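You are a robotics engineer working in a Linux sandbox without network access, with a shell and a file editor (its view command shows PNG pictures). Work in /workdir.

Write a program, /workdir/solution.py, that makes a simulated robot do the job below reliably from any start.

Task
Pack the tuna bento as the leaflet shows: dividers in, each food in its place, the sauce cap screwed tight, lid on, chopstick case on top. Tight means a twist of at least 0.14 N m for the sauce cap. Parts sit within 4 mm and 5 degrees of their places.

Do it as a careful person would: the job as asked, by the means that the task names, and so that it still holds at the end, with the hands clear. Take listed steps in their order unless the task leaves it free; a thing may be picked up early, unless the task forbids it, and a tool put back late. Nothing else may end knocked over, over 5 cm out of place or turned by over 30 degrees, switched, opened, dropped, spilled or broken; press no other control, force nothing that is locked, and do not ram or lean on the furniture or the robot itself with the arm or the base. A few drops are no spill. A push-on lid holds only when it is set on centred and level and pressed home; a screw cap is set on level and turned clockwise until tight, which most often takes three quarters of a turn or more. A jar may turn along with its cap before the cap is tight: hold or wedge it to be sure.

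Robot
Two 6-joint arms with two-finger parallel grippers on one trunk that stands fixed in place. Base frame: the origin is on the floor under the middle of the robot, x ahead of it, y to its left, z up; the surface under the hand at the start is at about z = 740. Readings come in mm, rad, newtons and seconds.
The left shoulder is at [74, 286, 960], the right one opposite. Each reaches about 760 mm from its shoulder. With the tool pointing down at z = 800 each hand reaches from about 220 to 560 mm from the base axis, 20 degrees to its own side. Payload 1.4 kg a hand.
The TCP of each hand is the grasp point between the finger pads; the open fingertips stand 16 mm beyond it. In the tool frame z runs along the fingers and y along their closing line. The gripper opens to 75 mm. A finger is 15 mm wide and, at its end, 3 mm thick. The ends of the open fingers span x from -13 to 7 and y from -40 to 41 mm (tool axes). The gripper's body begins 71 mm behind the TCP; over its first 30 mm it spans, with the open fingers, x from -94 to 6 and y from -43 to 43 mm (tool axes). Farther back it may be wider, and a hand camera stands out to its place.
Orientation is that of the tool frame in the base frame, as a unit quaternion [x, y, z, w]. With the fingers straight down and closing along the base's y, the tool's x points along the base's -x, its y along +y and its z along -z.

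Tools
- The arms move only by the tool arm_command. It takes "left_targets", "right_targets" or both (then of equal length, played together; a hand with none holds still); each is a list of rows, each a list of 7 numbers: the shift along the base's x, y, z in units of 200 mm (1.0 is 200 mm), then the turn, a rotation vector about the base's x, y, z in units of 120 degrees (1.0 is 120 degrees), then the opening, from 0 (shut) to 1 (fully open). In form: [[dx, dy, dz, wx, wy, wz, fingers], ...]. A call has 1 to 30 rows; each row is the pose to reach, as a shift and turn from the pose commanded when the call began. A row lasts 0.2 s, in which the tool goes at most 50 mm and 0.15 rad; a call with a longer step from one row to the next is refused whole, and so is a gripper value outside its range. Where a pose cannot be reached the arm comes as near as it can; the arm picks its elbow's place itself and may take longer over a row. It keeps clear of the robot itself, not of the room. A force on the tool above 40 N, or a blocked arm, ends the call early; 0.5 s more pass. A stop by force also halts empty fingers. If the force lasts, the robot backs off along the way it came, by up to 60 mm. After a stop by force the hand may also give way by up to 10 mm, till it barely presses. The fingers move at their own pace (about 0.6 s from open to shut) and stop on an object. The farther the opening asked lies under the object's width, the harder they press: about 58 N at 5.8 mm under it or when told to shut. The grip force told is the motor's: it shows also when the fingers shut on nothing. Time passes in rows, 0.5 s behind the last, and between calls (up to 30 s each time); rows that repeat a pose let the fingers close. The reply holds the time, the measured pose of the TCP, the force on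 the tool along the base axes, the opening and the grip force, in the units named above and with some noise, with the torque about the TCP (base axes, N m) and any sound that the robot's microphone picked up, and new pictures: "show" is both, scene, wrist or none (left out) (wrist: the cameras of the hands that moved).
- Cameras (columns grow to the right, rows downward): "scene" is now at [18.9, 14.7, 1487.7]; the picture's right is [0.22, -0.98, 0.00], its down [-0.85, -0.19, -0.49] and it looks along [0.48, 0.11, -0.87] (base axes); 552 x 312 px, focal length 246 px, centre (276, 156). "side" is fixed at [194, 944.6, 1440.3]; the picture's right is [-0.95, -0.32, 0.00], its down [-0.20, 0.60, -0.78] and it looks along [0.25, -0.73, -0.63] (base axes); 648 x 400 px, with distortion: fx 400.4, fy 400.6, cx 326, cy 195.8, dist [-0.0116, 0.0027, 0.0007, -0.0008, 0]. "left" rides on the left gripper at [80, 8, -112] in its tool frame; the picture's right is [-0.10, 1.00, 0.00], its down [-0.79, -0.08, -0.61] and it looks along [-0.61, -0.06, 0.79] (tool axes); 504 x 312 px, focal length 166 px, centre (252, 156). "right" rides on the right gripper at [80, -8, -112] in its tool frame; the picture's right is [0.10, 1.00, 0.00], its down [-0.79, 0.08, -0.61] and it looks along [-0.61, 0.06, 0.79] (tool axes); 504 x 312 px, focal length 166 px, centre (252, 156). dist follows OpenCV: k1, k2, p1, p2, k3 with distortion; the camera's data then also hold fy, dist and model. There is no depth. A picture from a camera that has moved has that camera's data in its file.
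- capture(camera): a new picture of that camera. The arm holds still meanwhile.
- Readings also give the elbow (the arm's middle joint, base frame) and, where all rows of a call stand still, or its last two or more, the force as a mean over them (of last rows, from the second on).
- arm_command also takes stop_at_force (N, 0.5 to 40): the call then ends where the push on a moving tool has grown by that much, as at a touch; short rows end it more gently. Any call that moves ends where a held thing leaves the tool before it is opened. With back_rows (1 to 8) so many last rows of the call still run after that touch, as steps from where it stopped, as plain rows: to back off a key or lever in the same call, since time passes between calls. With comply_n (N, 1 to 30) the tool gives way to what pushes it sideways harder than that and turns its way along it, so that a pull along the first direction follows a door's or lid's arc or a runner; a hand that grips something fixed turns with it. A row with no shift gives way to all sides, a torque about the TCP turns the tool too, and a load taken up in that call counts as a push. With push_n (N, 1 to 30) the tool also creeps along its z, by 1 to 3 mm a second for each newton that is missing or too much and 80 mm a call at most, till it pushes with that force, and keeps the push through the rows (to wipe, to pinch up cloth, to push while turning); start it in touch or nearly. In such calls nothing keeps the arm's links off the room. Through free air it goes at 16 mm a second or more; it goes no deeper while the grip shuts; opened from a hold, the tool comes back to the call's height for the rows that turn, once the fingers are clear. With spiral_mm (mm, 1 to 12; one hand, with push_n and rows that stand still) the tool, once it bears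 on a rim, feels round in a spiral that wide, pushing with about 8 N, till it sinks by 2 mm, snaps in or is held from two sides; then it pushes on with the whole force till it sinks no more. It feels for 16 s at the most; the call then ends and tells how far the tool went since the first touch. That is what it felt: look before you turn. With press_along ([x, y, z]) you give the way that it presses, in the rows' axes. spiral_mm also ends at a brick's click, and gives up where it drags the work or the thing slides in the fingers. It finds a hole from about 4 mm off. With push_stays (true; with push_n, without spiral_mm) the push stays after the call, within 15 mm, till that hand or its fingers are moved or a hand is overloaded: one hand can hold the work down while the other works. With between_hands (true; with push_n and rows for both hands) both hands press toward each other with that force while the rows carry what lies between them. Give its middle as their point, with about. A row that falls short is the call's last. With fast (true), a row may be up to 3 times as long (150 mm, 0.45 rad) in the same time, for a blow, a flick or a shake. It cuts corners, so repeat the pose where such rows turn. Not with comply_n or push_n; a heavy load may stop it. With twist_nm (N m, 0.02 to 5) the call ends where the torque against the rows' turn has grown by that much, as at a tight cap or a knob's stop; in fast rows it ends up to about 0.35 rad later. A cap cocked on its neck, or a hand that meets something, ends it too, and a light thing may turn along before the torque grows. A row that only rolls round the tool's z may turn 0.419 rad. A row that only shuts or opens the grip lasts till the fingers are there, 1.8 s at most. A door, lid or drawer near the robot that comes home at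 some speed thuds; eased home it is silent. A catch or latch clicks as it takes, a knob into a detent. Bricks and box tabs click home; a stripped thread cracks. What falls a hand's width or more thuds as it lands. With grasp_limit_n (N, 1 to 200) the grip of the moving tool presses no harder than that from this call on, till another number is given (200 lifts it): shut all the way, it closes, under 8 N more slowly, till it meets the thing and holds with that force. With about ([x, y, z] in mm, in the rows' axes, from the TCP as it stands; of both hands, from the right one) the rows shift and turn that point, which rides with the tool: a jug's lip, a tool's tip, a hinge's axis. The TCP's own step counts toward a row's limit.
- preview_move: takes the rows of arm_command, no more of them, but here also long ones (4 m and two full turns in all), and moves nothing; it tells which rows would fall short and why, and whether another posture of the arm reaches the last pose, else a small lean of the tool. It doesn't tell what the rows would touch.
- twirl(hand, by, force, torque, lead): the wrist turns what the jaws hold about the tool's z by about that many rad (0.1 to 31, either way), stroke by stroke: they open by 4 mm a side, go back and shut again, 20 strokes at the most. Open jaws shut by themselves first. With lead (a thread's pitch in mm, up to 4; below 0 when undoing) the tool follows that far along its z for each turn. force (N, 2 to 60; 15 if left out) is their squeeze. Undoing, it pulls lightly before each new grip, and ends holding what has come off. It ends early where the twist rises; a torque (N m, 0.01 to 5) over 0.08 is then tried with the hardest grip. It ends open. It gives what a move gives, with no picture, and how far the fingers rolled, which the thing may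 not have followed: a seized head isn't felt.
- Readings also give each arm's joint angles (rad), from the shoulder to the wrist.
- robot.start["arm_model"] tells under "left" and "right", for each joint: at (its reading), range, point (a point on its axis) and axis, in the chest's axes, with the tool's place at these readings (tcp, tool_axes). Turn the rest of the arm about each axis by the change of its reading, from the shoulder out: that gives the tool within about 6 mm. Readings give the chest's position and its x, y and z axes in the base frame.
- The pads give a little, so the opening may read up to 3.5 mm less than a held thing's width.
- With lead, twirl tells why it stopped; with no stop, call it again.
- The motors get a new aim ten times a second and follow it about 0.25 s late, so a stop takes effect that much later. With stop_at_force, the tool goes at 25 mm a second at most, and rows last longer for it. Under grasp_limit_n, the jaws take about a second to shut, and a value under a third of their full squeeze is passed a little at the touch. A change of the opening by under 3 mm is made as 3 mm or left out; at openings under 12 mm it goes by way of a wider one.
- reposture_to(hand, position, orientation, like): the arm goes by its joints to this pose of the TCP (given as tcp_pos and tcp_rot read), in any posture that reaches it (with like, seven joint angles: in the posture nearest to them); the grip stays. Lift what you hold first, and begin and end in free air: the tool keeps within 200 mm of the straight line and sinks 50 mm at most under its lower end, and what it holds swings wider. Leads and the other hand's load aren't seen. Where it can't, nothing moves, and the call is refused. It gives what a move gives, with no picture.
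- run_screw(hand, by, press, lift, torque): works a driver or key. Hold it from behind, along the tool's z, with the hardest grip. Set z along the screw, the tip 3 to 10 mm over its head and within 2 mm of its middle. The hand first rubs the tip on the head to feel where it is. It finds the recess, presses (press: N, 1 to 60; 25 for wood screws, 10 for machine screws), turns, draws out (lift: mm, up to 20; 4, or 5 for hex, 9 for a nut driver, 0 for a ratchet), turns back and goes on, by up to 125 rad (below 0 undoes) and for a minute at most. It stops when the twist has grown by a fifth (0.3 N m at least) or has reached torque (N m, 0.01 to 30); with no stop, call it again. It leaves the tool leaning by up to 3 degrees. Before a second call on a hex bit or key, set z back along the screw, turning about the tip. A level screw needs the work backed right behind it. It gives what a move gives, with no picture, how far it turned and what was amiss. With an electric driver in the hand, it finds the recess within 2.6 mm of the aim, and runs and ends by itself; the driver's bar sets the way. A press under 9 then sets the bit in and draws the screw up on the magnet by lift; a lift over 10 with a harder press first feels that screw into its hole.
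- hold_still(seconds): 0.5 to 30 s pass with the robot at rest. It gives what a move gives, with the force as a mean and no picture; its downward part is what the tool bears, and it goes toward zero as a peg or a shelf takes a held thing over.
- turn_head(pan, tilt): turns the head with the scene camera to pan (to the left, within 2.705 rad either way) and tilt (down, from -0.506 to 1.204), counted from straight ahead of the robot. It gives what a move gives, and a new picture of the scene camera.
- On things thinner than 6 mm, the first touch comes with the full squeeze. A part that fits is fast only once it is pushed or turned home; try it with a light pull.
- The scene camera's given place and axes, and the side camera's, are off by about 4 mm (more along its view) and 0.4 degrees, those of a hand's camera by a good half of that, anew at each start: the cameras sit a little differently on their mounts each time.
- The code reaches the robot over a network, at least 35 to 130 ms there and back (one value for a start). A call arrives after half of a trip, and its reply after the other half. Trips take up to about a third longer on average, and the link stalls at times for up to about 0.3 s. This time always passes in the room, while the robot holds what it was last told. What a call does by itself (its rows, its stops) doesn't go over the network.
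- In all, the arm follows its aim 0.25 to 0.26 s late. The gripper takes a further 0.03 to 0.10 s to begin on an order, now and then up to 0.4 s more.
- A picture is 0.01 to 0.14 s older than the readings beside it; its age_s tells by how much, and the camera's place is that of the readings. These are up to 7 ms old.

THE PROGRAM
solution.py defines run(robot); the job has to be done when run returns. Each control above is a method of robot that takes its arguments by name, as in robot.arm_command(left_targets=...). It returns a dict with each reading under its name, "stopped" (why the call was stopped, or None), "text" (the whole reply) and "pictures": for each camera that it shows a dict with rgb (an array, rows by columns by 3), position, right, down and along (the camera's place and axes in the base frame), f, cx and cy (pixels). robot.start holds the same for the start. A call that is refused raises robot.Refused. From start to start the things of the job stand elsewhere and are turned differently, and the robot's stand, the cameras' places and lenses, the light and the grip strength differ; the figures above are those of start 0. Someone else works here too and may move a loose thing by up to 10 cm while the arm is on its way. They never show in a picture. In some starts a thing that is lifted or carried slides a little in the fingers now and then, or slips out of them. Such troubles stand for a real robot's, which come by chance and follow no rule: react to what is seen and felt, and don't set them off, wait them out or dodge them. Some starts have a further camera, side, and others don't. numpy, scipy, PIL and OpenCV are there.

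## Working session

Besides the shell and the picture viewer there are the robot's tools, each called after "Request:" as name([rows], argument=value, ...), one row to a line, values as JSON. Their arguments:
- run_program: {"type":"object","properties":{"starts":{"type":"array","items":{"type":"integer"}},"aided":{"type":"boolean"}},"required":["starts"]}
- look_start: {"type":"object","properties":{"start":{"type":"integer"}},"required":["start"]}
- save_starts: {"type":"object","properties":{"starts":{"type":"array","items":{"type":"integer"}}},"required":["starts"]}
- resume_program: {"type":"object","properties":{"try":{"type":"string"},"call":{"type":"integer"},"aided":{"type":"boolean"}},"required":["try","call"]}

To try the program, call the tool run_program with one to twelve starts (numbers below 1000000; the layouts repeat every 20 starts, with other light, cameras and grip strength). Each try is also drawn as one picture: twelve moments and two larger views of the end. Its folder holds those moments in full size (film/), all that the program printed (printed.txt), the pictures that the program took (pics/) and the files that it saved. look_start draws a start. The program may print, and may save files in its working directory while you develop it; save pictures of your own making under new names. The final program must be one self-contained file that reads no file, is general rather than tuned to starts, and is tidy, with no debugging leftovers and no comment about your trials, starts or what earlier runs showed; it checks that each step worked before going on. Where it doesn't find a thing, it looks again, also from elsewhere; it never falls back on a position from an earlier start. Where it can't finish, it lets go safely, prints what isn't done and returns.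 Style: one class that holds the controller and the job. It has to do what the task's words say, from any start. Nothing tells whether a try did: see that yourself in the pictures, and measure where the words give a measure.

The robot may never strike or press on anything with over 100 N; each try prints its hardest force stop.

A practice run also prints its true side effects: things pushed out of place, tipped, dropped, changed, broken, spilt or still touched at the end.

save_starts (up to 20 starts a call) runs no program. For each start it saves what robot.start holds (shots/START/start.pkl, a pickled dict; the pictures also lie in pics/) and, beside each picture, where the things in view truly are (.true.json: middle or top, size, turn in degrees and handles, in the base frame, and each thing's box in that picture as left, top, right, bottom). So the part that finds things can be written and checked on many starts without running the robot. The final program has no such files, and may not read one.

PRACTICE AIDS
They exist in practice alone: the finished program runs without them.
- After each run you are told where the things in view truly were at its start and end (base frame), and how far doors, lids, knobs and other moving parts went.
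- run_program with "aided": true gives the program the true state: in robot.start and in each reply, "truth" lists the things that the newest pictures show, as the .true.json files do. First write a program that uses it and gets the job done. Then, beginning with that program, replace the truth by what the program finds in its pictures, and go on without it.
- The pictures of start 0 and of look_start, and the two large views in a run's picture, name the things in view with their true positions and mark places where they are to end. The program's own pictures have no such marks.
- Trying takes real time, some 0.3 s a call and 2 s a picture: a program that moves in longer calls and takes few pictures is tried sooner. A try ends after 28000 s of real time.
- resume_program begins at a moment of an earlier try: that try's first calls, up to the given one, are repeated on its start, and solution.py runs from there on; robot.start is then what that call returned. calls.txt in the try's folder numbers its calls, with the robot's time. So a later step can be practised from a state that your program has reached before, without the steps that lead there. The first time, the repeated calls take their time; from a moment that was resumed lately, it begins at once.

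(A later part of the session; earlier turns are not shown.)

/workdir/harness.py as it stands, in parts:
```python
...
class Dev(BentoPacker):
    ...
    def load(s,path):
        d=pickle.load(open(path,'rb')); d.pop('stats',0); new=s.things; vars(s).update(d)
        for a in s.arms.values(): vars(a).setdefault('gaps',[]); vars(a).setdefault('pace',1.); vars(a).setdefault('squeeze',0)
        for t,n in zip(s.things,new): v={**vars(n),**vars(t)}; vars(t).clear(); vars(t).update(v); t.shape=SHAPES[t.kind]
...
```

```bash
cd /workdir; cp final_ctx20.py solution.py; cat src/27_find.py
```

```text
    # ------------------------------------------------------------ finding

    def in_box(self, points):
        if self.box.pose is None or self.box.holder:
            return np.zeros(points.shape[:-1], bool)
        local = (points[..., :2] - self.box.pose[:2, 3]) @ self.box.pose[:2, :2]
        return (abs(local) < self.box.shape.half[:2]).all(-1)

    def box_level(self):
        """The height at which things rest within the box's outline: on its floor, or on its lid."""
        return BOARD_Z + 27.5 + (FLOOR_Z if self.box.shape.lined else LID_Z - 1)

    def beyond_board(self, points):
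        """How far these points lie outside the board's edge."""
        local = (points[..., :2] - self.board[:2, 3]) @ self.board[:2, :2]
        return (abs(local) - BOARD_HALF[:2]).max(-1)

    def outward(self, point):
        return unit(self.beyond_board(point + np.eye(3)) - self.beyond_board(point))

    def resting(self, thing, pose, height):
        """The ways in which the thing may rest at about this place and turn: poses, each with its covariance."""
        sideways, yaw = 4 + thing.shape.half.max() / 30, min(0.2, 5 / thing.shape.half.max())
        at = lambda level: shift(z=level + height - pose[2, 3]) @ pose
        flat = lambda level, up, tilt: (at(level), self.spread(thing, pose, sideways, up, tilt, yaw))
        if self.board is None:
            return [flat(BOARD_Z, 3, 0.025)]
        if thing is not self.box and self.in_box(pose[:3, 3]):
            floor = self.box_level()
            return [flat(floor, 0.5, 0.01), flat(floor + 6, 5, 0.3), flat(floor + 24, 8, 0.3)]
        beyond = self.beyond_board(pose[:3, 3])
        if not thing.shape.small:
            corners = self.beyond_board(carry(pose, corner_points(thing.shape, 50)))
            if corners.max() < 0 or corners.min() > 10:
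                return [flat(BOARD_Z if beyond < 0 else TABLE_Z, 0.5, 0.003)]
            return [flat(BOARD_Z - 1 if beyond < 0 else TABLE_Z + 3, 2, 0.025)]
        outward = self.outward(pose[:3, 3])
        reach = (corner_points(thing.shape) @ pose[:3, :3].T @ outward).max()
        ways = [flat(BOARD_Z, 0.7, 0.01)] * bool(beyond < 8) + [flat(TABLE_Z, 0.7, 0.01)] * bool(beyond > reach - 8)
        edge, axis = shift(*(pose[:3, 3] - beyond * outward)[:2], BOARD_Z), np.cross([0, 0, 1], outward)
        for spans in ((1.25, 1.12), (1.65, 1.4)) * bool(-2 < beyond < reach + 16):
            leaning, steeper = (edge @ twist(np.r_[0, 0, 0, np.arcsin(min(10 / (span * reach), 0.8)) * axis])
                                @ shift(*(span - 1) * reach * outward - pose[:3, 3] + [0, 0, height]) @ pose
                                for span in spans)
            step = untwist(inv(leaning) @ steeper)
            ways.append((leaning, self.spread(thing, leaning, 3.5, 1, 0.02, yaw) + np.outer(step, step)))
        return ways

    def perches(self, thing, pose, height):
        """The ways in which a dropped thing may lie or lean on top of the others that are at this place."""
        points, ways = carry(pose, corner_points(thing.shape)), []
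        tops = [(middle[2, 3] + abs(middle[2, :3]) @ half) for middle, half, corner in self.solids([thing], room=False)
                if distances(points * [1, 1, 0] + [0, 0, middle[2, 3]], [(middle, half, corner)]).min() < 2]
        for top in np.unique(np.round(tops))[:2]:
            for sunk, up, tilt in ((0, 1.5, 0.03), (4, 3, 0.2)):
                perched = shift(z=top + height - sunk - pose[2, 3]) @ pose
                ways.append((perched, self.spread(thing, perched, 6, up, tilt, min(0.2, 5 / thing.shape.half.max()))))
        return ways

    def variants(self, thing, pose, count):
        """The ways in which the thing may rest at about this pose, on any of its sides, lying in so many directions."""
        heading = np.arctan2(-pose[0, 1], pose[1, 1]) if thing.shape.small and abs(pose[2, 1]) < 0.8 else yaw_of(pose)
        place, ways = shift(*pose[:2, 3]) @ turn(2, heading), []
        for way, (rest, height) in enumerate(resting_turns(thing.kind, thing.tumbled)):
            if not way or thing.tumbled or self.beyond_board(pose[:3, 3]) > 0:
                directions = 1 if abs(rest[2, 0]) < 0.5 else 2 if thing.shape.period else count
                for yaw in np.arange(directions) * 2 * np.pi / directions:
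                    ways += self.resting(thing, place @ turn(2, yaw) @ rest, height)[:2 if way else None]
                    ways += self.perches(thing, place @ turn(2, yaw) @ rest, height) if thing.tumbled else []
        return ways

    def rated(self, sights, thing, pose, cov):
        """The best pose near this one, with how much the views that show it best speak for it."""
        def clarity(view, to_camera, _):
            points = carry(to_camera @ pose, thing.shape.points[::8])
            return np.mean(look_up(view, project(view, points))[1] * (points[:, 2] > 30))**3 / norm(points.mean(0))

        fits, weights, shape = [], np.array([clarity(*sight) for sight in sights]), looks(thing.kind, pose)
        for k in np.argsort(-weights)[:min(3, (weights > 0.3 * weights.max()).sum())]:
            view, to_camera, blocks = sights[k]
            seen, area, share = search(view, shape, to_camera @ pose, cov, blocks, self.rng)
            fits.append((weights[k], area, share, outline_share(view, shape, seen, blocks), inv(to_camera) @ seen))
        if not fits:
            return SimpleNamespace(outline=0)
        weights, *figures, poses = (np.array(column) for column in zip(*fits))
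        area, share, outline = np.average(figures, 1, weights)
        pose = poses[np.argmax(weights * figures[2] * figures[1].clip(0.01))]
        if thing is self.lid:  # its thin, glossy frame may take on any shade, so the outline counts most
            area, share = 1e4 * outline**2, 0.3 + 0.15 * share
        return SimpleNamespace(kind=thing.kind, pose=pose, cov=cov, share=share, outline=outline,
                               merit=area * share * outline * (0.8 if tilt_of(pose) > 1 else 1))

    def candidates(self, views, thing, region, count):
        """Where in the region (least x and y, greatest x and y) a thing of this kind may be, the likeliest first."""
        sights, found = [], []
        ground = np.stack(np.meshgrid(np.arange(*region[::2], CELL), np.arange(*region[1::2], CELL), BOARD_Z,
                                      indexing='ij'), -1)[:, :, 0]
        if thing.shape.small:
            ground[..., 2] += (TABLE_Z - BOARD_Z) * (self.beyond_board(ground) / 20).clip(0, 1)
        ground[self.in_box(ground), 2] = self.box_level()
        for view in views:
            camera = self.camera(view)
            into, half = blocks = self.blocks(camera, [thing])
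            mask = (half[:, :2].min(1) < 50) | (not thing.shape.small)
            into, half = into[mask], half[mask]
            if self.leaflet:
                into, half = np.r_[into, [inv(self.leaflet[0]) @ camera]], np.r_[half, [self.leaflet[1]]]
            sights.append((covered(view, (into, half)), inv(camera), blocks))
        for way, (rest, height) in enumerate(resting_turns(thing.kind, thing.tumbled)):
            top = ground + [0, 0, 2 * height - 4 if thing.shape.small else height]
            for match in matches(sights, looks(thing.kind, rest), rest, top, count):
                if not way or thing.tumbled or self.beyond_board(match[:3, 3]) > 0:
                    ways = self.variants(thing, match, 2)
                    ways += [(pose, cov + leaning(thing.shape)) for pose, cov in ways
                             if thing.tumbled and not thing.shape.small]
                    found += [self.rated(sights, thing, *each) for each in ways]
        found = [each for each in found
                 if each.outline > 0.3 and each.share * each.outline > (0.02 if thing.shape.lined else 0.06)]
        return sorted(found, key=lambda each: -each.merit)

    def forget(self, thing):
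        if thing.pose is not None:
            rolled = bool(thing.kind in NARROW and tilt_of(self.where(thing)) > 1)
            thing.heading, thing.ambiguous = self.where(thing)[:3, 2 * rolled], thing.ambiguous or rolled
        thing.ambiguous = thing.ambiguous or thing.tumbled and thing.kind in NARROW
        thing.pose, thing.holder, thing.seated = None, None, False

    def vacant(self, thing, pose):
        depth, across, _ = (inv(self.leaflet[0]) @ pose)[:3, 3] if self.leaflet else (-99, 0, 0)
        free = distances(carry(pose, corner_points(thing.shape) * 0.5), self.solids(room=False)).min() > 0
        return free and (depth < -12 or abs(across) > 275)

    def identify(self, views, things, region):
        """Gives these things the free places that suit them best in the views; returns those that got none."""
        missing, found = list(things), []
        for thing in missing:
            self.forget(thing)
        for kind in sorted({thing.kind for thing in missing}):
            alike = [thing for thing in missing if thing.kind == kind]
            found += self.candidates(views, alike[0], region, len(alike) + 3)
        for each in sorted(found, key=lambda each: -each.merit):
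            thing = next((thing for thing in missing if thing.kind == each.kind), None)
            if thing is not None and self.vacant(thing, each.pose):
                inside = thing is not self.box and self.in_box(each.pose[:3, 3])
                flip = turn(2, thing.shape.period * (each.pose[:3, 0] @ thing.heading < 0))
                axes = np.kron(np.eye(2), flip[:3, :3])
                self.assume(thing, each.pose @ flip, axes.T @ each.cov @ axes, 'box' if inside else None)
                missing = [other for other in missing if other is not thing]
        return missing

    def look_over(self, hand, points, heights, count):
        """Pictures that show these points from near by and from several sides."""
        self.use(hand)
        arm, views = self.arms[hand], []
        tools, shows = self.outlooks(hand, points, heights)
        eyes = (tools @ CAMERA_MOUNT[hand])[:, :3, 3]
        rays, q = points - eyes[:, None], self.joints_for(hand, tools)
        worth = shows * np.minimum(160 / norm(rays, axis=2), 1) * (-4 * unit(rays)[..., 2] - 2.5).clip(0, 1)
        rays = unit(rays)
        for _ in range(3 * count):
            gain = lambda some: worth[some].sum(1) * (1 - 0.08 * abs(q[some] - arm.q).max(1))
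            best = np.argsort(-gain(np.arange(len(q))))[:40]
            if len(views) == count or not worth[best].any():
                break
            blocks = self.blocks(without=[thing for thing in self.things if thing.shape.small])
            clear = self.clearance(tools[best], self.bulk(hand, 75)) > arm.margin
            worth[best] *= clear[:, None] * ~np.array([hidden(eye, points, blocks) for eye in eyes[best]])
            best = best[np.argmax(gain(best))]
            if worth[best].any() and self.travel(hand, q[best], 75):
                views.append(self.picture(hand))
                self.take_bearings(views[-1])
                worth *= np.where(worth[best] > 0, 0.6 * (1 - (rays * rays[best]).sum(2).clip(0)**6), 1)
            worth[best] = 0
        return views

    def take_bearings(self, view):
        """Whatever large things the view shows keep the arm's errors known."""
        for thing in self.known():
            near = norm((self.where(thing) - self.camera(view))[:3, 3]) < (650 if thing is self.box else 330)
            if near and not (thing.shape.small or thing.doubtful or thing.holder) and self.shown(view, thing) > 0.5:
                self.observe(view, thing)

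    def nearer_hand(self, point):
        return 'left' if point[1] > 0 else 'right'

    def views_round(self, thing, pose, radius):
        """Pictures that show the thing if it is within this radius of the pose, and that area's bounds."""
        point, count = pose[:3, 3], 2 + (radius > 50)
        extent, low = (radius, 800) if thing.shape.small else (radius + 100, 890)
        spots = np.c_[tuple(grid(*(np.linspace(-0.7, 0.7, 4) * extent + point[k] for k in (0, 1)), [BOARD_Z + 25]))]
        if thing in self.dividers and radius < 50:
            spots, low, count = carry(pose @ shift(z=5), corner_points(thing.shape, 60)), 825, 3
        views = self.look_over(self.nearer_hand(point), spots, (low, low + 60 + radius / 2), count)
        return views, np.r_[point[:2] - radius, point[:2] + radius]

    def look_for(self, thing, pose, radius):
        """Looks for the thing within this radius of the pose, and tells how well the pictures bear it out."""
        views, region = self.views_round(thing, pose, radius)
        ways = self.variants(thing, thing.pose, 1) if thing is self.box and thing.pose is not None else []
        if views and not self.identify(views, [thing], region):
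            ways += self.variants(thing, self.where(thing), 12)
            ways += [(self.where(thing), leaning(thing.shape) / 4)] * (thing.tumbled and thing in self.dividers)
        self.examined = thing
        merit = self.choose(views, thing, ways) if views else 0
        if merit and fallen(thing.kind, self.where(thing)):
            pose = self.where(thing)
            if sum(slots_fit(view, thing.kind, inv(self.camera(view)) @ pose) for view in views) < 0:
                self.assume(thing, pose @ turn(0, np.pi), leaning(thing.shape) / 25, thing.holder)
        return merit

    def table_views(self, count):
        """Pictures of the whole working area, and that area's bounds."""
        x, y = self.board[:2, 3]
        region = np.array([x - 210, y - 560, x + 230, y + 680])
        spots = np.c_[tuple(grid(np.arange(*region[::2], 55), np.arange(*region[1::2], 55), [BOARD_Z + 15]))]
        sides = {'left': spots[:, 1] > y - 60, 'right': spots[:, 1] < y}
        return [view for hand in SIDE for view in self.look_over(hand, spots[sides[hand]], (900, 1010), count)], region

    def likely_spots(self, thing, views, region):
        spots = []
        for each in self.candidates(views, thing, region, 6) if views else []:
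            if self.vacant(thing, each.pose) and all(norm((each.pose - spot)[:3, 3]) > 25 for spot in spots):
                spots.append(each.pose)
        return spots

    def leads(self, thing):
        """Where to look for the thing, within what radius and how sure to be of it: where it was, then round about,
        then all over the table.  Wood and lacquer may pass for tuna, which therefore has to be seen better."""
        sure = 0.38 if thing.kind == 'tuna' else 0.3
        if thing.pose is not None:
            pose, slight = self.where(thing), thing.shape.small or thing in self.dividers
            yield pose, 30 if slight else 140, sure
            if slight:
                for spot in self.likely_spots(thing, *self.views_round(thing, pose, 140))[:2]:
                    yield spot, 30, sure
        for needed in (sure, 0.3):
            for spot in self.likely_spots(thing, *self.table_views(5))[:4]:
                yield spot, 30, needed
            thing.tumbled = True

    def locate(self, thing):
        """Makes sure where an unknown or doubtful thing is."""
        if thing.holder in SIDE or thing.pose is not None and not thing.doubtful:
            return
        if any(self.held('left') is each for each in (self.box, self.lid)):
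            self.unload('left')
        for pose, radius, needed in self.leads(thing):
            if self.look_for(thing, pose, radius) > needed:
                thing.doubtful = False
                return
            self.forget(thing)
        thing.ignored = True
        raise RuntimeError(f'the {thing.kind} is not to be found')

    def begin_anew(self):
        """Forgets where the things are and what has been learnt of the arms."""
        self.cov = np.diag(np.r_[ERROR_SPREAD, ERROR_SPREAD, np.zeros(6 * len(KINDS))]**2)
        for arm in self.arms.values():
            arm.errors, arm.margin = ERROR_MEAN.copy(), 45
        for thing in self.things:
            self.forget(thing)

    def survey(self):
        """Finds the box and the dividers' rack from the head, learns the arms' errors there, then finds the rest."""
        for hand in SIDE:
            self.park(hand)
        self.begin_anew()
        rack = SimpleNamespace(kind='rack', shape=SHAPES['rack'], tumbled=False)
        for pan, tilt in ((0.1, 1.05), (0.4, 0.95), (-0.2, 0.95), (0.1, 0.8)):
            views = [self.view_of('scene', self.robot.turn_head(pan=pan, tilt=tilt)['pictures']['scene'])]
            if not self.identify(views, [self.box], (200, -400, 800, 600)):
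                racks = self.candidates(views, rack, (200, -400, 800, 600), 4)
                if racks:
                    break
        else:
            raise RuntimeError('the box and the dividers are not to be found')
        slot = shift(*racks[0].pose[:2, 3], BOARD_Z + 17) @ turn(2, wrap(yaw_of(racks[0].pose) + np.pi / 2, np.pi))
        self.set_room(slot @ shift(38))
        pose = slot @ shift(38) @ turn(2, np.pi / 2)
        head_error = np.zeros((len(self.cov), 2))
        for thing, pose, yaw in ((self.dividers[0], pose, 0.02), (self.box, self.box.pose, 0.04)):
            pose = shift(*pose[:2, 3], BOARD_Z + thing.shape.half[2]) @ turn(2, yaw_of(pose))
            self.assume(thing, pose, self.spread(thing, pose, 4, 0.5, 0.003, yaw))
            head_error[thing.rows[:3]] = 8 * pose[:2, :3].T
        self.cov += head_error @ head_error.T
        for hand in SIDE:
            self.calibrate(hand)
            self.set_room(self.dividers[0].pose @ turn(2, -np.pi / 2))
            for divider, y in zip(self.dividers[1:], (38, 76)):
                pose = self.dividers[0].pose @ shift(y=y)
                self.assume(divider, pose, self.spread(divider, pose, 4, 0.5, 0.004, 0.015))
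        views, region = self.table_views(5)
        self.set_room(self.dividers[0].pose @ turn(2, -np.pi / 2))
        self.identify(views, [self.lid, self.case], region)
        self.identify(views, [thing for thing in self.things if thing.shape.small], region)
        for thing in self.known([self.box] + self.dividers):
            thing.doubtful = self.beyond_board(thing.pose[:3, 3]) > -14 or thing is self.pot
            across = thing.pose[:3, 0] @ self.outward(thing.pose[:3, 3])
            if thing.kind == 'rice ball' and thing.doubtful and abs(across) > 0.45:
                level = levelled(thing.shape, thing.pose)[0] @ turn(2, np.pi * (across < 0))
                self.assume(thing, *self.resting(thing, level, 14.5)[0])
                thing.ambiguous = True
        return True
```

```bash
cd /workdir; cat src/18_grips.py; grep -n -i "omelette" src/*.py | grep -v "^src/18\|^src/27"; cat exp/j1.py | head -90
```

```text
# ---------------------------------------------------------------- grips and places

HOVER = 55.0
FINE = np.array([1.0, 1.0, 1.5, 0.02, 0.02, 0.02])
PITCHES = np.array([-45, -35, -25, -16, -8, 0, 8, 16, 25, 33, 40, 45, 48]) * DEG
# Where things are taken if not across their middle: x, y, z, the hand's heading, width, depth of the tips, cost.
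HANDLES = {
    'box': [(0, y, 20, heading, 4.6, 16, 0) for y in (-85.8, 85.8) for heading in (0, 180)]
    + [(x, y, 20, heading, 4.6, 16, 0.8) for x in (-121.5, 121.5) for y in (-25, 25) for heading in (90, 270)],
    'divided box': [(0, y, 20, heading, 4.6, 16, 0) for y in (-85.8, 85.8) for heading in (0, 180)],
    'long divider': [(34, 0, 13, 180, 5, 16, 0), (-34, 0, 13, 0, 5, 16, 0)],
    'short divider': [(x, 0, 13, heading, 5, 16, 0.5 * ((x > 0) == (heading == 0)))
                      for x in (-24, 24) for heading in (0, 180)],
    'lid': [(0, 0, 5, heading, 33, 3.5, 0) for heading in (0, 180)]
    + [(0, y, 5, heading, 3.6, 3.5, 3) for y in (-14.7, 14.7) for heading in (0, 180)],
    'case': [(side * x, 0, 0, heading, 22, 4, cost) for side, heading in ((1, 0), (-1, 180))
             for x, cost in ((0, 0), (60, 0.5), (85, 1.4), (-60, 1.7), (-85, 2.4))],
    'closed pot': [(0, 0, 12, heading, 38.8, 3.5, 0) for heading in range(0, 360, 15)],
}
SQUEEZE = {'box': 58, 'divided box': 58, 'long divider': 58, 'short divider': 58, 'lid': 30, 'case': 25, 'pot': 15,
           'cap': 45, 'closed pot': 30}
SOFT_SQUEEZE = 3.5
TENDER = ('tuna', 'omelette')
CAPPED = ('cap', 'closed pot')
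# Things that look the same on their side, and the width below which they lie so between the pads.
NARROW = {'rice ball': 29.85, 'omelette': 24.0}
# The leaflet's places: x to the right and y to the back for someone who faces the gold fan, and the turn.
PLACES = {'long divider': [(0, 0, 0)], 'short divider': [(-40.2, 0, 90), (40.2, 0, 90)],
          'tuna': [(-24.5, 43, 0), (24.5, 43, 0), (0, 43, 0)], 'omelette': [(64, 43, 0), (98, 43, 0)],
          'rice ball': [(-99, 43, 0), (-63, 43, 0)], 'ginger cup': [(18.75, -43, 0)], 'bean cup': [(-18.75, -43, 0)],
          'roll': [(-99, -43, 0), (-63, -43, 0)], 'pot': [(81, -43, 0)], 'lid': [(0, 0, 0)], 'case': [(0, 0, 0)]}
# The left arm's joint angles at which it shows the pot to the right hand, and the twist that it gives the cap.
SHOWING, TIGHT = np.array([-0.35, 0.52, 1.7, 0.15, -0.55, 0]), 0.2


def resting_frame(shape, pose):
    """The turn, in a thing's own frame, whose z is the axis that points most nearly up."""
    up = pose[2, :3]
    if abs(up[2]) > norm(up[:2]):
        return turn(1, np.pi * (up[2] < 0))
    heading = np.arctan2(up[1], up[0])
    return turn(2, np.round(heading / (np.pi / 2)) * np.pi / 2 if shape.period else heading) @ turn(1, np.pi / 2)


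def levelled(shape, pose):
    """The pose set level on its lowest side, with the middle at z = 0, and the middle's height over that side."""
    rest = resting_frame(shape, pose)
    level = shift(*pose[:2, 3]) @ turn(2, yaw_of(pose @ rest)) @ inv(rest)
    return level, abs(level[2, :3]) @ shape.half if shape.period else shape.half[2 * int(abs(level[2, 2]) > 0.5)]


def handles(kind, pose):
    """Where a thing that lies like this can be taken: poses in its frame whose y is the closing line, and for
    each the width, the depth of the fingertips, the cost, and how far along and up the grip may be shifted."""
    shape = SHAPES[kind]
    rest = resting_frame(shape, pose) if shape.small else np.eye(4)
    half = abs(rest[:3, :3].T) @ shape.half if shape.period else np.roll(shape.half, int(abs(rest[2, 2]) < 0.5))
    circular = not shape.period and abs(rest[2, 2]) > 0.5
    if fallen(kind, pose):
        rest = inv(pose) @ shift(*pose[:3, 3]) @ turn(2, yaw_of(pose))
        width, low = abs(pose[2, 1:3]) @ [34, 5], -17 * abs(pose[2, 2])
        rows = [(x, 0, max(low + x * pose[2, 0], BOARD_Z + 2.3 - pose[2, 3]), 180 * (x < 0), width, 1, 0, 0, 0)
                for x in np.outer([-1, 1], [25, 62, half[0] - 22, half[0] - 9]).ravel()]
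    elif kind in HANDLES and (shape.period or circular):
        rows = [row + (0, 0) for row in HANDLES[kind]]
    else:
        deepest = max(half[2] - 4.5, 3)
        rows = [(0, 0, 0, heading, 2 * half[int(heading % 180 == 0)], depth, 0.1 * (deepest - depth),
                 max(half[int(heading % 180 > 0)] - 9, 0) * (not circular), 0.3 * half[2])
                for heading in range(0, 360, 15 if circular else 90) for depth in {deepest, 3, 0.5}]
    x, y, z, heading, *figures = np.array(rows).T
    return rest @ shift(x, y, z) @ turn(2, heading * DEG), np.array(figures).T


def grip_poses(anchors, figures, draws):
    """The tool's poses for grips at these handles, the same once the pads have set the thing straight between
    them, and their costs.  A draw is pitch, skew, incline and the shares of the shifts along and up."""
    (_, depth, cost, along, rise), (pitch, skew, incline, *shares) = figures.T, draws.T
    corner = (7 * abs(np.sin(pitch)) - depth * (1 - np.cos(pitch))).clip(0) * (rise == 0)
    along, rise = along * shares[0], rise * shares[1]
    anchors, hand = anchors @ shift(along, 0, rise + corner), turn(1, pitch) @ FLIP @ shift(2.5, 0, depth - 16)
    return (anchors @ turn(2, skew) @ turn(0, incline) @ hand, anchors @ turn(0, incline / 2 * (rise > 0)) @ hand,
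            cost + 1.2 * abs(pitch) + 4 * abs(skew) + 4 * abs(incline) + 0.15 * rise
            + np.interp(abs(along), [0, 8, 16], [0, 0.5, 4.5]))


def backed(tools, distance):
    """The tool's poses drawn upward by this distance, in the plane of its fingers."""
    way = unit([0, 0, 1] - tools[..., :3, 1] * tools[..., 2:3, 1]) * np.asarray(distance)[..., None]
    return shift(*np.moveaxis(way, -1, 0)) @ tools


def either_way(poses, costs):
    """The goals for a large thing that may have these poses or be turned end for end."""
    return lambda grip: (np.r_[poses, poses @ turn(2, np.pi)], np.r_[costs, costs])

src/10_shapes.py:147:    'omelette': shape([block(13, 21, 5, 11, 'yellow', bevel=1.5)], (13, 21, 11), np.pi),
src/17_match.py:18:    if shape.small and kind not in ('rice ball', 'omelette', 'cap'):
src/20_class.py:3:KINDS = (['box', 'lid', 'case', 'long divider'] + ['short divider'] * 2 + ['tuna'] * 3 + ['omelette'] * 2
src/40_job.py:618:                ('filling the back row', packing('tuna', 'omelette', 'rice ball')),
def experiment(s):
    s.quiet=True; go(s,*resume(s))
```

```bash
cd /workdir; sed -n 1,45p src/17_match.py; sed -n 95,174p src/25_track.py; cat build.sh; cat tmp/ed.py; ls exp harness* dev* 2>/dev/null | head -60
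```

```text
def covered(view, blocks):
    """A copy of the view in which these blocks (camera frame) count as not seen."""
    rows, columns = view.free.shape
    v, u = grid(np.arange(2, rows, 4), np.arange(2, columns, 4))
    behind = hidden(np.zeros(3), 2e3 * np.c_[(np.c_[u, v] - view.centre) / view.f, np.ones(len(u))], blocks)
    behind = cv2.resize(behind.reshape(rows // 4, -1).astype(np.uint8), (columns, rows))
    return SimpleNamespace(**{**vars(view), 'free': view.free * (1 - behind)})


def resting_turns(kind, tumbled):
    """The ways in which a thing may lie, upright first, each with the height of its middle.

    Things that look alike from above and below, or from all sides, have fewer ways that can be told apart.
    """
    shape = SHAPES[kind]
    x, y, z = shape.half
    ways = [(np.eye(4), z)]
    if shape.small and kind not in ('rice ball', 'omelette', 'cap'):
        ways += [(turn(1, np.pi / 2), x)] + [(turn(1, np.pi), z)] * (tumbled and kind != 'roll')
    if tumbled and (kind.endswith('divider') or kind in NARROW):
        ways += [(turn(0, np.pi / 2), y)]
    return ways


def fallen(kind, pose):
    return kind.endswith('divider') and tilt_of(pose) > 0.8


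def looks(kind, pose):
    """A divider that has fallen over shows a red side instead of mirroring the board."""
    return SHAPES['fallen ' + kind if fallen(kind, pose) else kind]


def leaning(shape):
    """The further covariance of a thing that has been dropped, and may lean on anything."""
    turns = np.minimum(8 / np.sqrt(shape.half @ shape.half - shape.half**2), 0.35) * [1, 1, shape.period > 0]
    return np.diag(np.square([5, 5, 5, *turns]))


def slots_fit(view, kind, pose):
    """How much better a divider's slots show where this pose has them than along its other edge."""
    slots, edge = ([-40.2, 40.2], 1) if kind == 'long divider' else ([0], -1)
    side, slot, off, x, z = grid([edge, -edge], slots, np.arange(-5, 6), [-8, 0, 8], [5, 8, 11])
    pixels = project(view, carry(pose, np.c_[slot + off + x, 0 * x, side * z])).astype(np.float32)
    colour = cv2.remap(view.colour, *pixels.T[:, None], cv2.INTER_LINEAR).reshape(2, -1, 11, 3, 3, 3).mean(4)
            expected, slopes = self.expect(view, thing, change[rows])
            news = untwist(inv(expected) @ seen) + slopes @ change[rows]
            shared = self.cov[:, rows] @ slopes.T
            narrowing = np.eye(6) + info @ (1.01 * slopes @ shared[rows] + noise)
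            trust = np.linalg.solve(narrowing, info)
            change = shared @ trust @ news
        if news @ trust @ news > 35:
            return None
        self.cov = self.cov - shared @ trust @ shared.T
        self.cov = (self.cov + self.cov.T) / 2
        for arm in self.arms.values():
            arm.errors = arm.errors + change[arm.rows]
        for other in self.things:
            if other.pose is not None:
                other.pose = other.pose @ twist(change[other.rows])
        return news @ trust @ news + np.linalg.slogdet(narrowing)[1]

    def observe(self, view, thing):
        """Looks for the thing where it is expected and takes in what the view shows.

        Returns how well the view bears the estimate out, or 0 if the thing isn't there.
        """
        rows, shape = np.r_[:78, thing.rows], looks(thing.kind, self.where(thing))
        pose, slopes = self.expect(view, thing)
        cov = slopes @ self.cov[np.ix_(rows, rows)] @ slopes.T
        blocks = self.blocks(self.camera(view), [thing])
        if thing.holder == view.hand and self.arms[view.hand].width > 18:
            view = SimpleNamespace(**{**vars(view), 'free': np.ones_like(view.free)})
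        blur = np.sqrt(np.trace(cov[:3, :3]) + np.trace(cov[3:, 3:]) * shape.half.max()**2)
        start, _, share = search(view, shape, pose, cov, blocks, self.rng, int(np.clip(2 * np.log(blur), 0, 7)))
        if blur > 8:
            cov = cov * (8 / blur)**2 + np.diag(np.square([1.5] * 3 + [0.015] * 3))
        starts = [(start, (3, 2, 2) if shape.small or blur < 4 else (8, 5, 3, 2, 2))]
        starts += [(pose, (5, 3, 2, 2))] * (shape.small or shape.lined)
        starts += [(start, (16, 10, 6, 3, 2, 2))] * bool(shape.lined and blur > 12)
        seen, info, found = max((fit_edges(view, shape, each, 4 * cov, blocks, reaches) for each, reaches in starts),
                                key=lambda fit: fit[2])
        if shape.lined:
            needed = 0.25 if self.lid.holder == view.hand else 0.42
        else:
            needed = 0.55 if share < 0.2 else 0.4 if shape.small else 0.3
        fits = raw_side_fits(view, seen, blocks) if thing.kind == 'tuna' else 1
        if found < needed or fits < 0.3:
            return 0
        surprise = self.fuse(view, thing, seen, info)
        return 0 if surprise is None else found * fits * np.exp(-surprise / 70)

    def snapshot(self):
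        return self.cov.copy(), [thing.pose for thing in self.things], [arm.errors.copy() for arm in self.arms.values()]

    def restore(self, cov, poses, errors):
        self.cov = cov.copy()
        for thing, pose in zip(self.things, poses):
            thing.pose = pose
        for arm, values in zip(self.arms.values(), errors):
            arm.errors = values.copy()

    def choose(self, views, thing, ways):
        """Of the ways (pose, covariance) for the thing, keeps the one that the views bear out best, and tells how well.
        If none of them suits a dropped thing, it may lean on something."""
        trials = [(0, self.snapshot())]
        strays = [(pose, cov + leaning(thing.shape)) for pose, cov in ways if thing.tumbled and thing.holder is None]
        for odds, some in ((1, ways), (0.75, strays)):
            for pose, cov in some * bool(max(trial[0] for trial in trials) < 0.5 * odds):
                self.assume(thing, pose, cov, thing.holder)
                likelihood = odds - 0.1 * tilt_of(pose) * (thing.tumbled and tilt_of(pose) > 1)
                trials.append((likelihood * np.mean([self.observe(view, thing) for view in views]), self.snapshot()))
                self.restore(*trials[0][1])
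        merit, state = max(trials, key=lambda trial: trial[0])
        self.restore(*state)
        return merit

    def shown(self, view, thing):
        """The share of the thing's outline that ought to show in the view."""
        camera = self.camera(view)
        points = carry(inv(camera) @ self.where(thing),
                       corner_points(thing.shape) * [1, 1, 0] + [0, 0, thing.shape.half[2]])
        free = look_up(view, project(view, points))[1] & (points[:, 2] > 30)
        return np.mean(free & ~hidden(np.zeros(3), points, self.blocks(camera, [thing])))

#!/bin/bash
# ./build.sh            -> final solution.py ; ./build.sh exp/NAME.py -> solution.py with dev harness
cd /workdir; cat src/[0-8]*.py > lib.py
if [ -z "$1" ]; then cat lib.py src/90_run.py > solution.py
elif [ "$1" != lib ]; then (echo "import os; os.environ['OMP_NUM_THREADS']=os.environ['OPENBLAS_NUM_THREADS']='1'"; cat lib.py harness.py "$1") > solution.py; fi
import os; os.chdir('/workdir')
P=lambda p: p if '/' in p or p.endswith('.py') else f'src/{p}.py'
def sub(path, old, new):
    path=P(path); s=open(path).read(); assert old in s, (path, old[:60]); open(path,'w').write(s.replace(old,new,1))
def between(path, a, b, new):
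    path=P(path); s=open(path).read(); i=s.index(a); j=s.index(b,i) if b else len(s); open(path,'w').write(s[:i]+new+s[j:])
dev.py
harness.py

exp:
c1.py
d0.py
d1.py
d2.py
d3.py
data1.py
e1.py
e2.py
e3.py
e4.py
e5.py
e6.py
g1.py
g2.py
g3.py
g4.py
g5.py
g6.py
g7.py
g9.py
j1.py
j2.py
j3.py
k1.py
m1.py
m2.py
s1.py
t1.py
```

```bash
cd /workdir; sed -n 55,73p src/30_plan.py; cat > tmp/st.py <<'EOF'
import sys,glob
for d in sorted(sum((glob.glob(f'/workdir/runs/{r}_*') for r in sys.argv[1:]),[])):
    C=[l.split() for l in open(d+'/calls.txt')]; t=[float(c[1]) for c in C]; runs=[];n=0; rp=0
    for k in range(1,len(C)):
        dt=t[k]-t[k-1]
        if C[k][3]=='arm_command' and 1.08<dt<1.4: n+=1
        else:
            if n: runs.append(n)
            n=0
        rp+=C[k][3]=='reposture_to'
    print(d[-12:],len(C),'calls; settles',len(runs),'full',sum(r>=6 for r in runs),'repost',rp)
EOF
python tmp/st.py 065 066; cat harness.py | cut -c1-200 | head -120
```

```text
            if (self.clearance(true_tool(hand, path, 0, arm.errors), balls) > needed).all():
                return way[1:]
        return None

    def travel(self, hand, goal, opening=None):
        """Takes the arm to these joint angles through free air."""
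        arm = self.arms[hand]
        for _ in range(3):
            if arm.command is None:
                self.regain_command(hand)
            width = arm.width if self.held(hand) else max(arm.width, opening or 0)
            way = self.route(hand, goal, self.bulk(hand, width), arm.margin)
            if way is None:
                return False
            pace, opening = (0.6, None) if self.held(hand) else (1.0, opening)
            if self.follow(hand, self.sweep(hand, way, pace), opening):
                return True
        return False

065_start652 1249 calls; settles 111 full 2 repost 5
065_start653 1330 calls; settles 142 full 5 repost 6
065_start654 1007 calls; settles 83 full 2 repost 5
065_start655 1296 calls; settles 121 full 7 repost 9
065_start656 1019 calls; settles 86 full 4 repost 6
065_start657 1220 calls; settles 123 full 1 repost 9
065_start658 1049 calls; settles 111 full 5 repost 5
065_start659 1184 calls; settles 106 full 4 repost 3
065_start660 1189 calls; settles 103 full 3 repost 6
065_start666 1230 calls; settles 128 full 10 repost 5
065_start668 1098 calls; settles 110 full 3 repost 7
065_start671 1140 calls; settles 119 full 4 repost 8
066_start701 1445 calls; settles 119 full 11 repost 10
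066_start702 1216 calls; settles 120 full 5 repost 9
066_start703 1417 calls; settles 146 full 13 repost 6
066_start704 1101 calls; settles 109 full 6 repost 5
066_start705 1414 calls; settles 144 full 10 repost 4
066_start706 1302 calls; settles 131 full 4 repost 11
066_start707 2121 calls; settles 149 full 12 repost 19
066_start709 1286 calls; settles 139 full 4 repost 8
066_start710 1282 calls; settles 111 full 10 repost 6
066_start713 1238 calls; settles 122 full 4 repost 11
066_start715 1171 calls; settles 120 full 6 repost 6
066_start717 1117 calls; settles 84 full 1 repost 8

# ======== dev harness
import sys, pickle, time, traceback
np.set_printoptions(precision=1, suppress=True, linewidth=170)
NAME={'closed box':'box','bento box':'box','seared tuna slice':'tuna','omelette slice':'omelette','cucumber roll':'roll','bento lid':'lid'}
U=np.array([1,1,1,1/DEG,1/DEG,1/DEG])
def tpose(t): return shift(*t['centre'])@turn(2,t['yaw']*DEG)
STATS=[0,0]; _search,_fit=search,fit_edges
def search(*a,**k): r=_search(*a,**k); STATS[:]=r[2],0; return r
def fit_edges(*a,**k): r=_fit(*a,**k); STATS[1]=max(STATS[1],r[2]); return r
class Tap:
    def __init__(s,robot): s._r=robot; s.start=robot.start; s.Refused=robot.Refused; s.n=0; s.t=robot.start.get('t',0); s.last=dict(robot.start); s.f=open('calls.pkl','wb'); s.packer=None; MOCK or pic
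    drop=None
    def dropped(s,kw):
        h,at,kind=s.drop; s.drop=None; rows=kw[h+'_targets']; k=min(max(int((at-s.t)/.2),0),27); w=min((s.last[h+'_width']+12)/75,1)
        s._r.arm_command(**{h+'_targets':rows[:k]+[rows[min(k+j,len(rows)-1)][:6]+[w] for j in range(3)]}); s.n+=1
        r=dict(s._r.arm_command(**{h+'_targets':[[0]*7]*5},show='both')); r['stopped']='forced drop'
        print(f'[{s.n}] FORCED DROP',kind,h,r[h+'_tcp_pos'],[(t['centre'],t['yaw'],t['tilt']) for t in r.get('truth',[]) if NAME.get(t['name'],t['name'])==kind]); return r
    def __getattr__(s,name):
        def call(**kw):
            s.n+=1
            try: r=s.dropped(kw) if name=='arm_command' and s.drop and s.drop[0]+'_targets' in kw and not {'push_n','twist_nm'}&set(kw) and s.t+.2*len(kw[s.drop[0]+'_targets'])>s.drop[1] else getattr(
            except s.Refused as e: print(f'[{s.n}] REFUSED',name,str(e)[:200]); raise
            s.last.update({k:v for k,v in r.items() if k!='pictures'}); s.t=r.get('t',s.t); s.pics=r.get('pictures')
            odd={k:v for k,v in r.items() if 'out of reach' in k or 'sound' in k or 'hear' in k or (k=='stopped' and v)}
            if 'push_n' in kw: odd=r['text'].split('chest')[-1][-400:]
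            if odd: print(f'[{s.n}] t={s.t}',name,str(odd)[:400])
            pickle.dump((s.n,name,kw,{k:v for k,v in r.items() if k not in('pictures','truth')}),s.f); s.f.flush()
            return r
        return call
class Dev(BentoPacker):
    def __init__(s,robot):
        s.obs=open('obs.pkl','wb'); s.quiet=False; s.t0=time.time(); super().__init__(Tap(robot))
    stats=property(lambda s:tuple(STATS))
    def say(s,*a): print(f'[{s.robot.n}] t={s.robot.t:.0f}',*a)
    def truth(s,kind): return [t for t in s.robot.last.get('truth',[]) if NAME.get(t['name'],t['name'])==kind]
    def of(s,kind): return [t for t in s.things if t.kind==kind]
    def from_truth(s):
        for kind in set(KINDS):
            for th,t in zip(s.of(kind),sorted(s.truth(kind),key=lambda t:-t['centre'][0])):
                P=tpose(t); flat=t['tilt']==0; s.assume(th,P,s.spread(th,P,4,.6 if flat else 3,.005 if flat else .03 if t['tilt']<5 else .3,.03))
        s.set_room(shift(*s.of('long divider')[0].pose[:3,3]))
    def view_of(s,camera,picture):
        v=super().view_of(camera,picture); v.n=s.robot.n; v.camera=camera; v.width=s.arms[camera].width if camera in s.arms else 0; v.gains=np.median(s.gains.get(camera,[np.ones(3)])[-9:],0); return v
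    def observe(s,view,thing,*a,**k):
        rows=np.r_[:78,thing.rows]; M0,J=s.expect(view,thing); cov=J@s.cov[np.ix_(rows,rows)]@J.T; blocks=s.blocks(s.camera(view),[thing])
        ok=super().observe(view,thing,*a,**k); M1,_=s.expect(view,thing)
        pickle.dump(dict(n=view.n,hand=view.hand,width=view.width,gains=view.gains,kind=thing.kind,held=thing.holder,stats=s.stats[:2],M0=M0,M1=M1,cov=cov,ok=ok,blocks=blocks,cam=s.camera(view)),s.obs
        if not(s.quiet and ok): s.say(' see',thing.kind,thing.holder or '',untwist(inv(M0)@M1)*U if ok else 'FAILED %.2f %.2f'%s.stats[:2])
        return ok
    def layout(s):
        T=pickle.load(open('/workdir/tmp/truths.pkl','rb')); box=lambda L:np.array([t['centre'] for t in L if t['name']=='bento box'][0])
        return min(range(20),key=lambda n:norm(box(T[n])-box(s.robot.start['truth'])))
    def force(s,hand='left'): return np.array(s.robot.last.get(hand+'_mean force',s.robot.last[hand+'_ft_force']))
    def save(s,name):
        pickle.dump({k:v for k,v in vars(s).items() if k not in('robot','obs','t0','setback')},open(name+'.state','wb')); s.say('state saved',name); open(name+'.stamp','w').write(repr((s.robot.t,list(
    def load(s,path):
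        d=pickle.load(open(path,'rb')); d.pop('stats',0); new=s.things; vars(s).update(d)
        for a in s.arms.values(): vars(a).setdefault('gaps',[]); vars(a).setdefault('pace',1.); vars(a).setdefault('squeeze',0)
        for t,n in zip(s.things,new): v={**vars(n),**vars(t)}; vars(t).clear(); vars(t).update(v); t.shape=SHAPES[t.kind]
    def hold_pot(s):
        s.fingers('right',0,grasp_limit_n=30); s.say(' HOLD POT',s.arms['right'].width); return super().hold_pot()
    def drag_box(s): s.say('DRAG',s.where(s.box)[:3,3],s.box_cost,s.box_costs(s.where(s.box)[None])); super().drag_box(); s.say(' dragged',s.where(s.box)[:3,3],s.box_cost)
    def take(s,th,way):
        if th.holder!=way.hand:
            g=way.grip; T=s.where(th)@g.pose; a=untwist(inv(g.pose)@g.held)[3:]/DEG
            s.say('PICK',th.kind,way.hand,s.where(th)[:3,3],'tilt %.0f tool tilt %.0f askew %.0f open %.0f/%.0f cost %.1f/%.1f'%(tilt_of(s.where(th))/DEG,tilt_of(T@FLIP)/DEG,norm(a),g.opening,g.width,
        return super().take(th,way)
    def raise_fallen(s,th): s.say('FALLEN',th.kind,th.holder,s.where(th)[:3,3],s.where(th)[:3,1],s.where(th)[:3,2],s.where(s.box)[:3,3]); return super().raise_fallen(th)
    def true_off(s,th):
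        T=s.truth(th.kind); B=s.truth('box')
        if not T or not B or th.place is None: return ''
        B=tpose(B[0]); B=B@turn(2,np.pi*(B[:3,0]@s.where(s.box)[:3,0]<0)); t=min(T,key=lambda t:norm(t['centre']-(B@th.place)[:3,3])); d=inv(th.place)@inv(B)@tpose(t)
        return 'true %s yaw %.0f tilt %.0f'%(d[:3,3].round(0),wrap(yaw_of(d),np.pi)/DEG*bool(th.shape.period),t['tilt'])
    def inspect(s,things):
        for th in things:
            super().inspect([th]); d=inv(th.place)@th.pose
            s.say('SITS' if s.sits(th) else 'OFF',th.kind,d[:3,3],'yaw %.1f tilt %.1f'%(wrap(yaw_of(d),np.pi)/DEG*bool(th.shape.period),tilt_of(d)/DEG),'doubt'*bool(th.doubtful),s.true_off(th))
    def grasp(s,h,th,g):
        m=s.miss(h,s.where(th)@g.pose)*U
        try: super().grasp(h,th,g); s.robot.drop=VICTIM(s,h,th)
        finally: s.say(' grasp miss',m,'width',s.arms[h].width,'force',s.robot.last.get(h+'_grip_force'))
    def release(s,h,goal,holder,sw):
        th=s.held(h); s.robot.drop=None
        if holder: s.say(' release',untwist(inv(s.frame(holder)@goal)@s.where(th))*U,'width',s.arms[h].width,s.true_off(th))
        return super().release(h,goal,holder,sw)
    def gauge(s,b,g,w): s.say(' GAUGE',b.kind,'%.1f'%(s.arms[b.holder].width+.25*s.arms[b.holder].squeeze),g.width,[t['tilt'] for t in sorted(s.truth(b.kind),key=lambda t:norm(t['centre']-s.where(b)[:
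    def offsets(s,th,goal):
        h=super().offsets(th,goal); s.say(' height %.1f'%h[:,2].max(),untwist(inv(s.where(s.box)@goal)@s.where(th))*U,s.force()); return h
    def back_off(s):
        s.setbacks=getattr(s,'setbacks',0)+1; s.say('setback',s.setbacks)
        if s.setbacks>LIMIT: raise KeyError('too many setbacks')
        super().back_off()
    def table_views(s,count):
        s.sweeps=getattr(s,'sweeps',0)+1; s.say('table views')
        if s.sweeps>LIMIT+1: raise KeyError('too many sweeps')
        return super().table_views(count)
    def look_for(s,th,p,r):
        s.merits=[]; n=s.robot.n; ok=super().look_for(th,p,r); s.say(' look for',th.kind,p[:3,3],r,'from',n,'%.2f'%ok,'' if th.pose is None else 'tilt %.0f'%(tilt_of(s.where(th))/DEG)); return ok
    def sees_pot(s,goal):
        ok=super().sees_pot(goal); s.say(' SEES POT',ok,s.pot.pose[:3,3],'%.2f %.2f'%s.stats[:2]); return ok
    def turn_down(s,arc):
        th=s.held('left'); rel=lambda:(inv(s.where(s.box))@s.where(th))[:3,3]-arc[0,:3,3]; old=s.approach; out=[rel()]
        def approach(*a): old(*a); out.append(rel()); out.append('F%.0f'%s.force()[2])
        s.approach=approach
        try: super().turn_down(arc)
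        finally: del s.approach; s.say(' TURN',th.kind,len(arc),*out)
    def noted(s,thing,each,found):
        if not s.quiet: s.say(' noted',thing.kind,each.pose[:3,3],'tilt %.0f share %.2f outline %.2f merit %.0f'%(tilt_of(each.pose)/DEG,each.share,each.outline,each.merit))
    def error(s,th):
        T=[t for t in s.robot.last.get('truth',[]) if NAME.get(t['name'],t['name'])==th.kind] or [t for t in s.robot.start.get('truth',[]) if NAME.get(t['name'],t['name'])==th.kind]
        if th.pose is None: return th.kind+' MISSING'
        if not T: return ''
        P=s.where(th); t=min(T,key=lambda t:norm(t['centre']-P[:3,3])); d=P[:3,3]-t['centre']; tl=tilt_of(P)/DEG; dy=abs(wrap(yaw_of(P)-t['yaw']*DEG,np.pi))/DEG*bool(th.shape.period)
        return f"{th.kind} off {norm(d[:2]):.0f} dz {d[2]:.0f} tilt {tl:.0f}/{t['tilt']:.0f} yaw {dy:.0f}" if norm(d[:2])>20 or abs(tl-t['tilt'])>8 or(dy>8 and tl<45) else ''
MOCK=False; LIMIT=9
def VICTIM(s,h,th): return None
def phases(s):
    def pack(*kinds): return lambda:[s.pack(k) for k in kinds]
    return dict(survey=lambda:s.attempt('survey',s.survey),box=lambda:s.attempt('box',s.place_box),dividers=pack('long divider','short divider'),fan=lambda:s.attempt('fan',s.face_fan),
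```

```bash
cd /workdir; cat > tmp/st2.py <<'EOF'
import sys,glob,pickle,numpy as np
np.set_printoptions(precision=1,suppress=True,linewidth=200)
def stream(path):
    f=open(path,'rb')
    while True:
        try: yield pickle.load(f)
        except Exception: return
for r in sys.argv[1:]:
    d='/workdir/runs/'+r.replace('_','_start'); C=list(stream(d+'/calls.pkl')); run=[]
    for k,(n,name,kw,rep) in enumerate(C):
        rows=kw.get('left_targets')
        if name=='arm_command' and rows and len(rows)==3 and len(kw)==1 and np.allclose(rows[0],rows[2]) and np.abs(rows[0][:6]).max()>0: run.append(k)
        else:
            if len(run)>=6:
                P=np.array([C[j][3]['left_tcp_pos'] for j in [run[0]-1]+run]); Q=np.array([C[j][3]['left_joint angles'] for j in [run[0]-1]+run])[:,[0,1,3,4,5,6]]
                print(r,C[run[0]][0],P[0],'w',C[run[0]][3]['left_width'],'|',' '.join(str(x) for x in np.diff(P,axis=0).round(0).astype(int)))
            run=[]
EOF
python tmp/st2.py 065_666 065_655 065_653 065_658 065_656 | cut -c1-200
```

```text
065_666 96 [437.6 708.9 767.3] w 35.0 | [1 0 1] [0 0 0] [ 0 -2  2] [ 2 -2  0] [-1  1  0] [1 2 0]Traceback (most recent call last):
  File "/workdir/tmp/st2.py", line 15, in <module>
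    P=np.array([C[j][3]['left_tcp_pos'] for j in [run[0]-1]+run]); Q=np.array([C[j][3]['left_joint angles'] for j in [run[0]-1]+run])[:,[0,1,3,4,5,6]]
                ~~~~~~~^^^^^^^^^^^^^^^^
KeyError: 'left_tcp_pos'
```

```bash
cd /workdir; sed -i "s/d='\/workdir\/runs\/'+r.replace('_','_start'); C=list(stream(d+'\/calls.pkl')); run=\[\]/d='\/workdir\/runs\/'+r.replace('_','_start'); C=list(stream(d+'\/calls.pkl')); run=[]\n    for a,b in zip(C,C[1:]): b[3].update({**a[3],**b[3]})/" tmp/st2.py; python tmp/st2.py 065_666 065_655 065_653 065_658 065_656 | cut -c1-200
```

```text
065_666 96 [437.6 708.9 767.3] w 35.0 | [1 0 1] [0 0 0] [ 0 -2  2] [ 2 -2  0] [-1  1  0] [1 2 0]
065_666 167 [469.1 446.8 828.5] w 4.2 | [ 1  0 -6] [-3  0  1] [ 1 -1  1] [0 1 1] [2 1 0] [ 0 -1  0]
065_666 584 [671.4  72.4 760.5] w 51.1 | [ 6 -1  6] [-1 -2  0] [3 1 2] [ 0 -2  1] [3 0 6] [0 0 0]
065_666 594 [677.7  70.1 763.9] w 51.1 | [ 6 -1 16] [-8  1 -2] [-1  1  1] [ -8   2 -24] [13 -3 17] [ 0 -1  0]
065_666 602 [679.7  68.3 773.4] w 51.1 | [ 0  2 -3] [ 0 -2  2] [ 8 -1 21] [-7  1 -7] [-3  1 -6] [ -6   3 -17]
065_666 612 [681.4  68.  757.4] w 51.1 | [-2 -2 -7] [1 0 0] [ 0 -1  0] [0 0 0] [1 1 0] [0 0 0]
065_666 644 [500.1 519.2 816.2] w 46.9 | [-1 -4 -3] [-1  2  0] [0 0 0] [0 1 0] [ 3 -1  4] [-2  1  0]
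065_666 981 [429.9 462.  783.8] w 28.3 | [-4 -2 -1] [ 1 -1 -1] [0 0 0] [2 0 0] [-1  1 -1] [ 0 -1  1]
065_666 1151 [436.4 706.7 779.4] w 52.8 | [2 1 0] [ 1 -1  0] [1 0 0] [0 0 0] [-1  1  0] [2 0 1]
065_666 1182 [478.7 406.3 842.6] w 35.0 | [0 1 5] [2 1 2] [2 1 0] [0 0 0] [ 0 -2  0] [0 0 0]
065_655 123 [525.6 372.8 773.5] w 42.2 | [-6 -2 -3] [1 1 0] [5 1 4] [1 0 0] [-4  0 -4] [2 0 1]
065_655 232 [486.3 406.7 833. ] w 4.1 | [-1 -1 -2] [0 0 0] [ 0  0 -1] [ 2 -1  0] [0 1 0] [0 0 0]
065_655 240 [487.  406.1 829.5] w 4.1 | [0 1 0] [ 0 -2  0] [0 1 0] [0 0 0] [0 0 0] [-1  0  2]
065_655 451 [430.  -27.6 774.9] w 64.0 | [-2  4 -1] [ 2 -1 -2] [ 1 -2  6] [ 0  0 -4] [-4  2  0] [ 2 -1  0]
065_655 600 [573.5 395.9 786.2] w 40.7 | [0 0 0] [0 0 0] [5 1 3] [-2  0  0] [-4  1 -1] [ 2 -1  0]
065_655 1205 [448.  733.6 777.9] w 51.8 | [2 2 1] [0 0 0] [0 0 0] [0 0 0] [0 0 0] [0 0 0]
065_655 1251 [486.5 452.1 848.6] w 35.1 | [ 1 -1  5] [1 0 1] [0 0 0] [0 0 0] [0 0 0] [0 0 0]
065_653 362 [421.1 251.8 819.4] w 43.4 | [-4 -1 -1] [ 1 -1  0] [0 1 0] [ 0 -1  0] [3 0 0] [-4  0  0]
065_653 384 [422.1 243.5 783.5] w 43.4 | [-5  1 -2] [ 0 -2 -1] [ 0  2 -1] [ 0 -1  0] [ 0  1 -1] [ 0 -1  0]
065_653 977 [506.8 249.3 781.9] w 32.5 | [-3  0 -1] [ 0  0 -1] [ 0 -2  0] [ 0  2 -1] [ 0 -1  0] [ 0 -1  0]
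065_653 1080 [ 252.  -178.7  808.3] w 55.8 | [4 2 0] [ 2 -6  6] [-2 10 -9] [-1  0  0] [-1  0  0] [0 0 0]
065_653 1267 [462.1 268.7 845.5] w 35.0 | [0 0 0] [-2 -1  1] [4 0 3] [3 0 0] [0 0 0] [-2  0  1]
065_658 279 [553.7 275.6 781. ] w 43.5 | [-3 -1 -2] [1 0 0] [0 0 0] [0 0 0] [0 1 1] [6 0 4]
065_658 529 [553.  363.7 779. ] w 46.0 | [-5 -1 -2] [1 1 0] [0 0 0] [ 0 -1  0] [0 1 0] [ 0 -1  0]
065_658 537 [550.  362.6 776.7] w 46.0 | [0 0 0] [0 1 0] [ 0 -1  0] [0 0 0] [0 0 0] [2 2 0]
065_658 828 [465.  215.8 780.4] w 35.2 | [0 0 0] [0 0 0] [4 0 0] [-4  0  0] [1 0 0] [1 0 0]
065_658 1009 [506.2 303.8 842.6] w 35.2 | [-1 -2  1] [2 0 3] [0 0 0] [ 0 -1  0] [ 1 -1  0] [-1  2 -1]
065_656 590 [495.9 344.9 787.5] w 46.3 | [-3 -1 -2] [1 1 0] [ 0 -1  0] [0 1 0] [0 0 0] [ 0 -1  0]
065_656 918 [407.6 209.5 806.6] w 38.0 | [0 0 0] [0 0 0] [0 0 0] [0 0 0] [0 0 0] [0 0 0]
065_656 926 [407.6 209.5 806.6] w 38.0 | [0 0 0] [0 0 0] [0 0 0] [0 0 0] [0 0 0] [ 2 -1  0]
065_656 982 [455.4 291.4 846.3] w 35.1 | [-1  1  1] [0 0 0] [0 0 0] [0 0 0] [-1  0 -1] [1 0 1]
```

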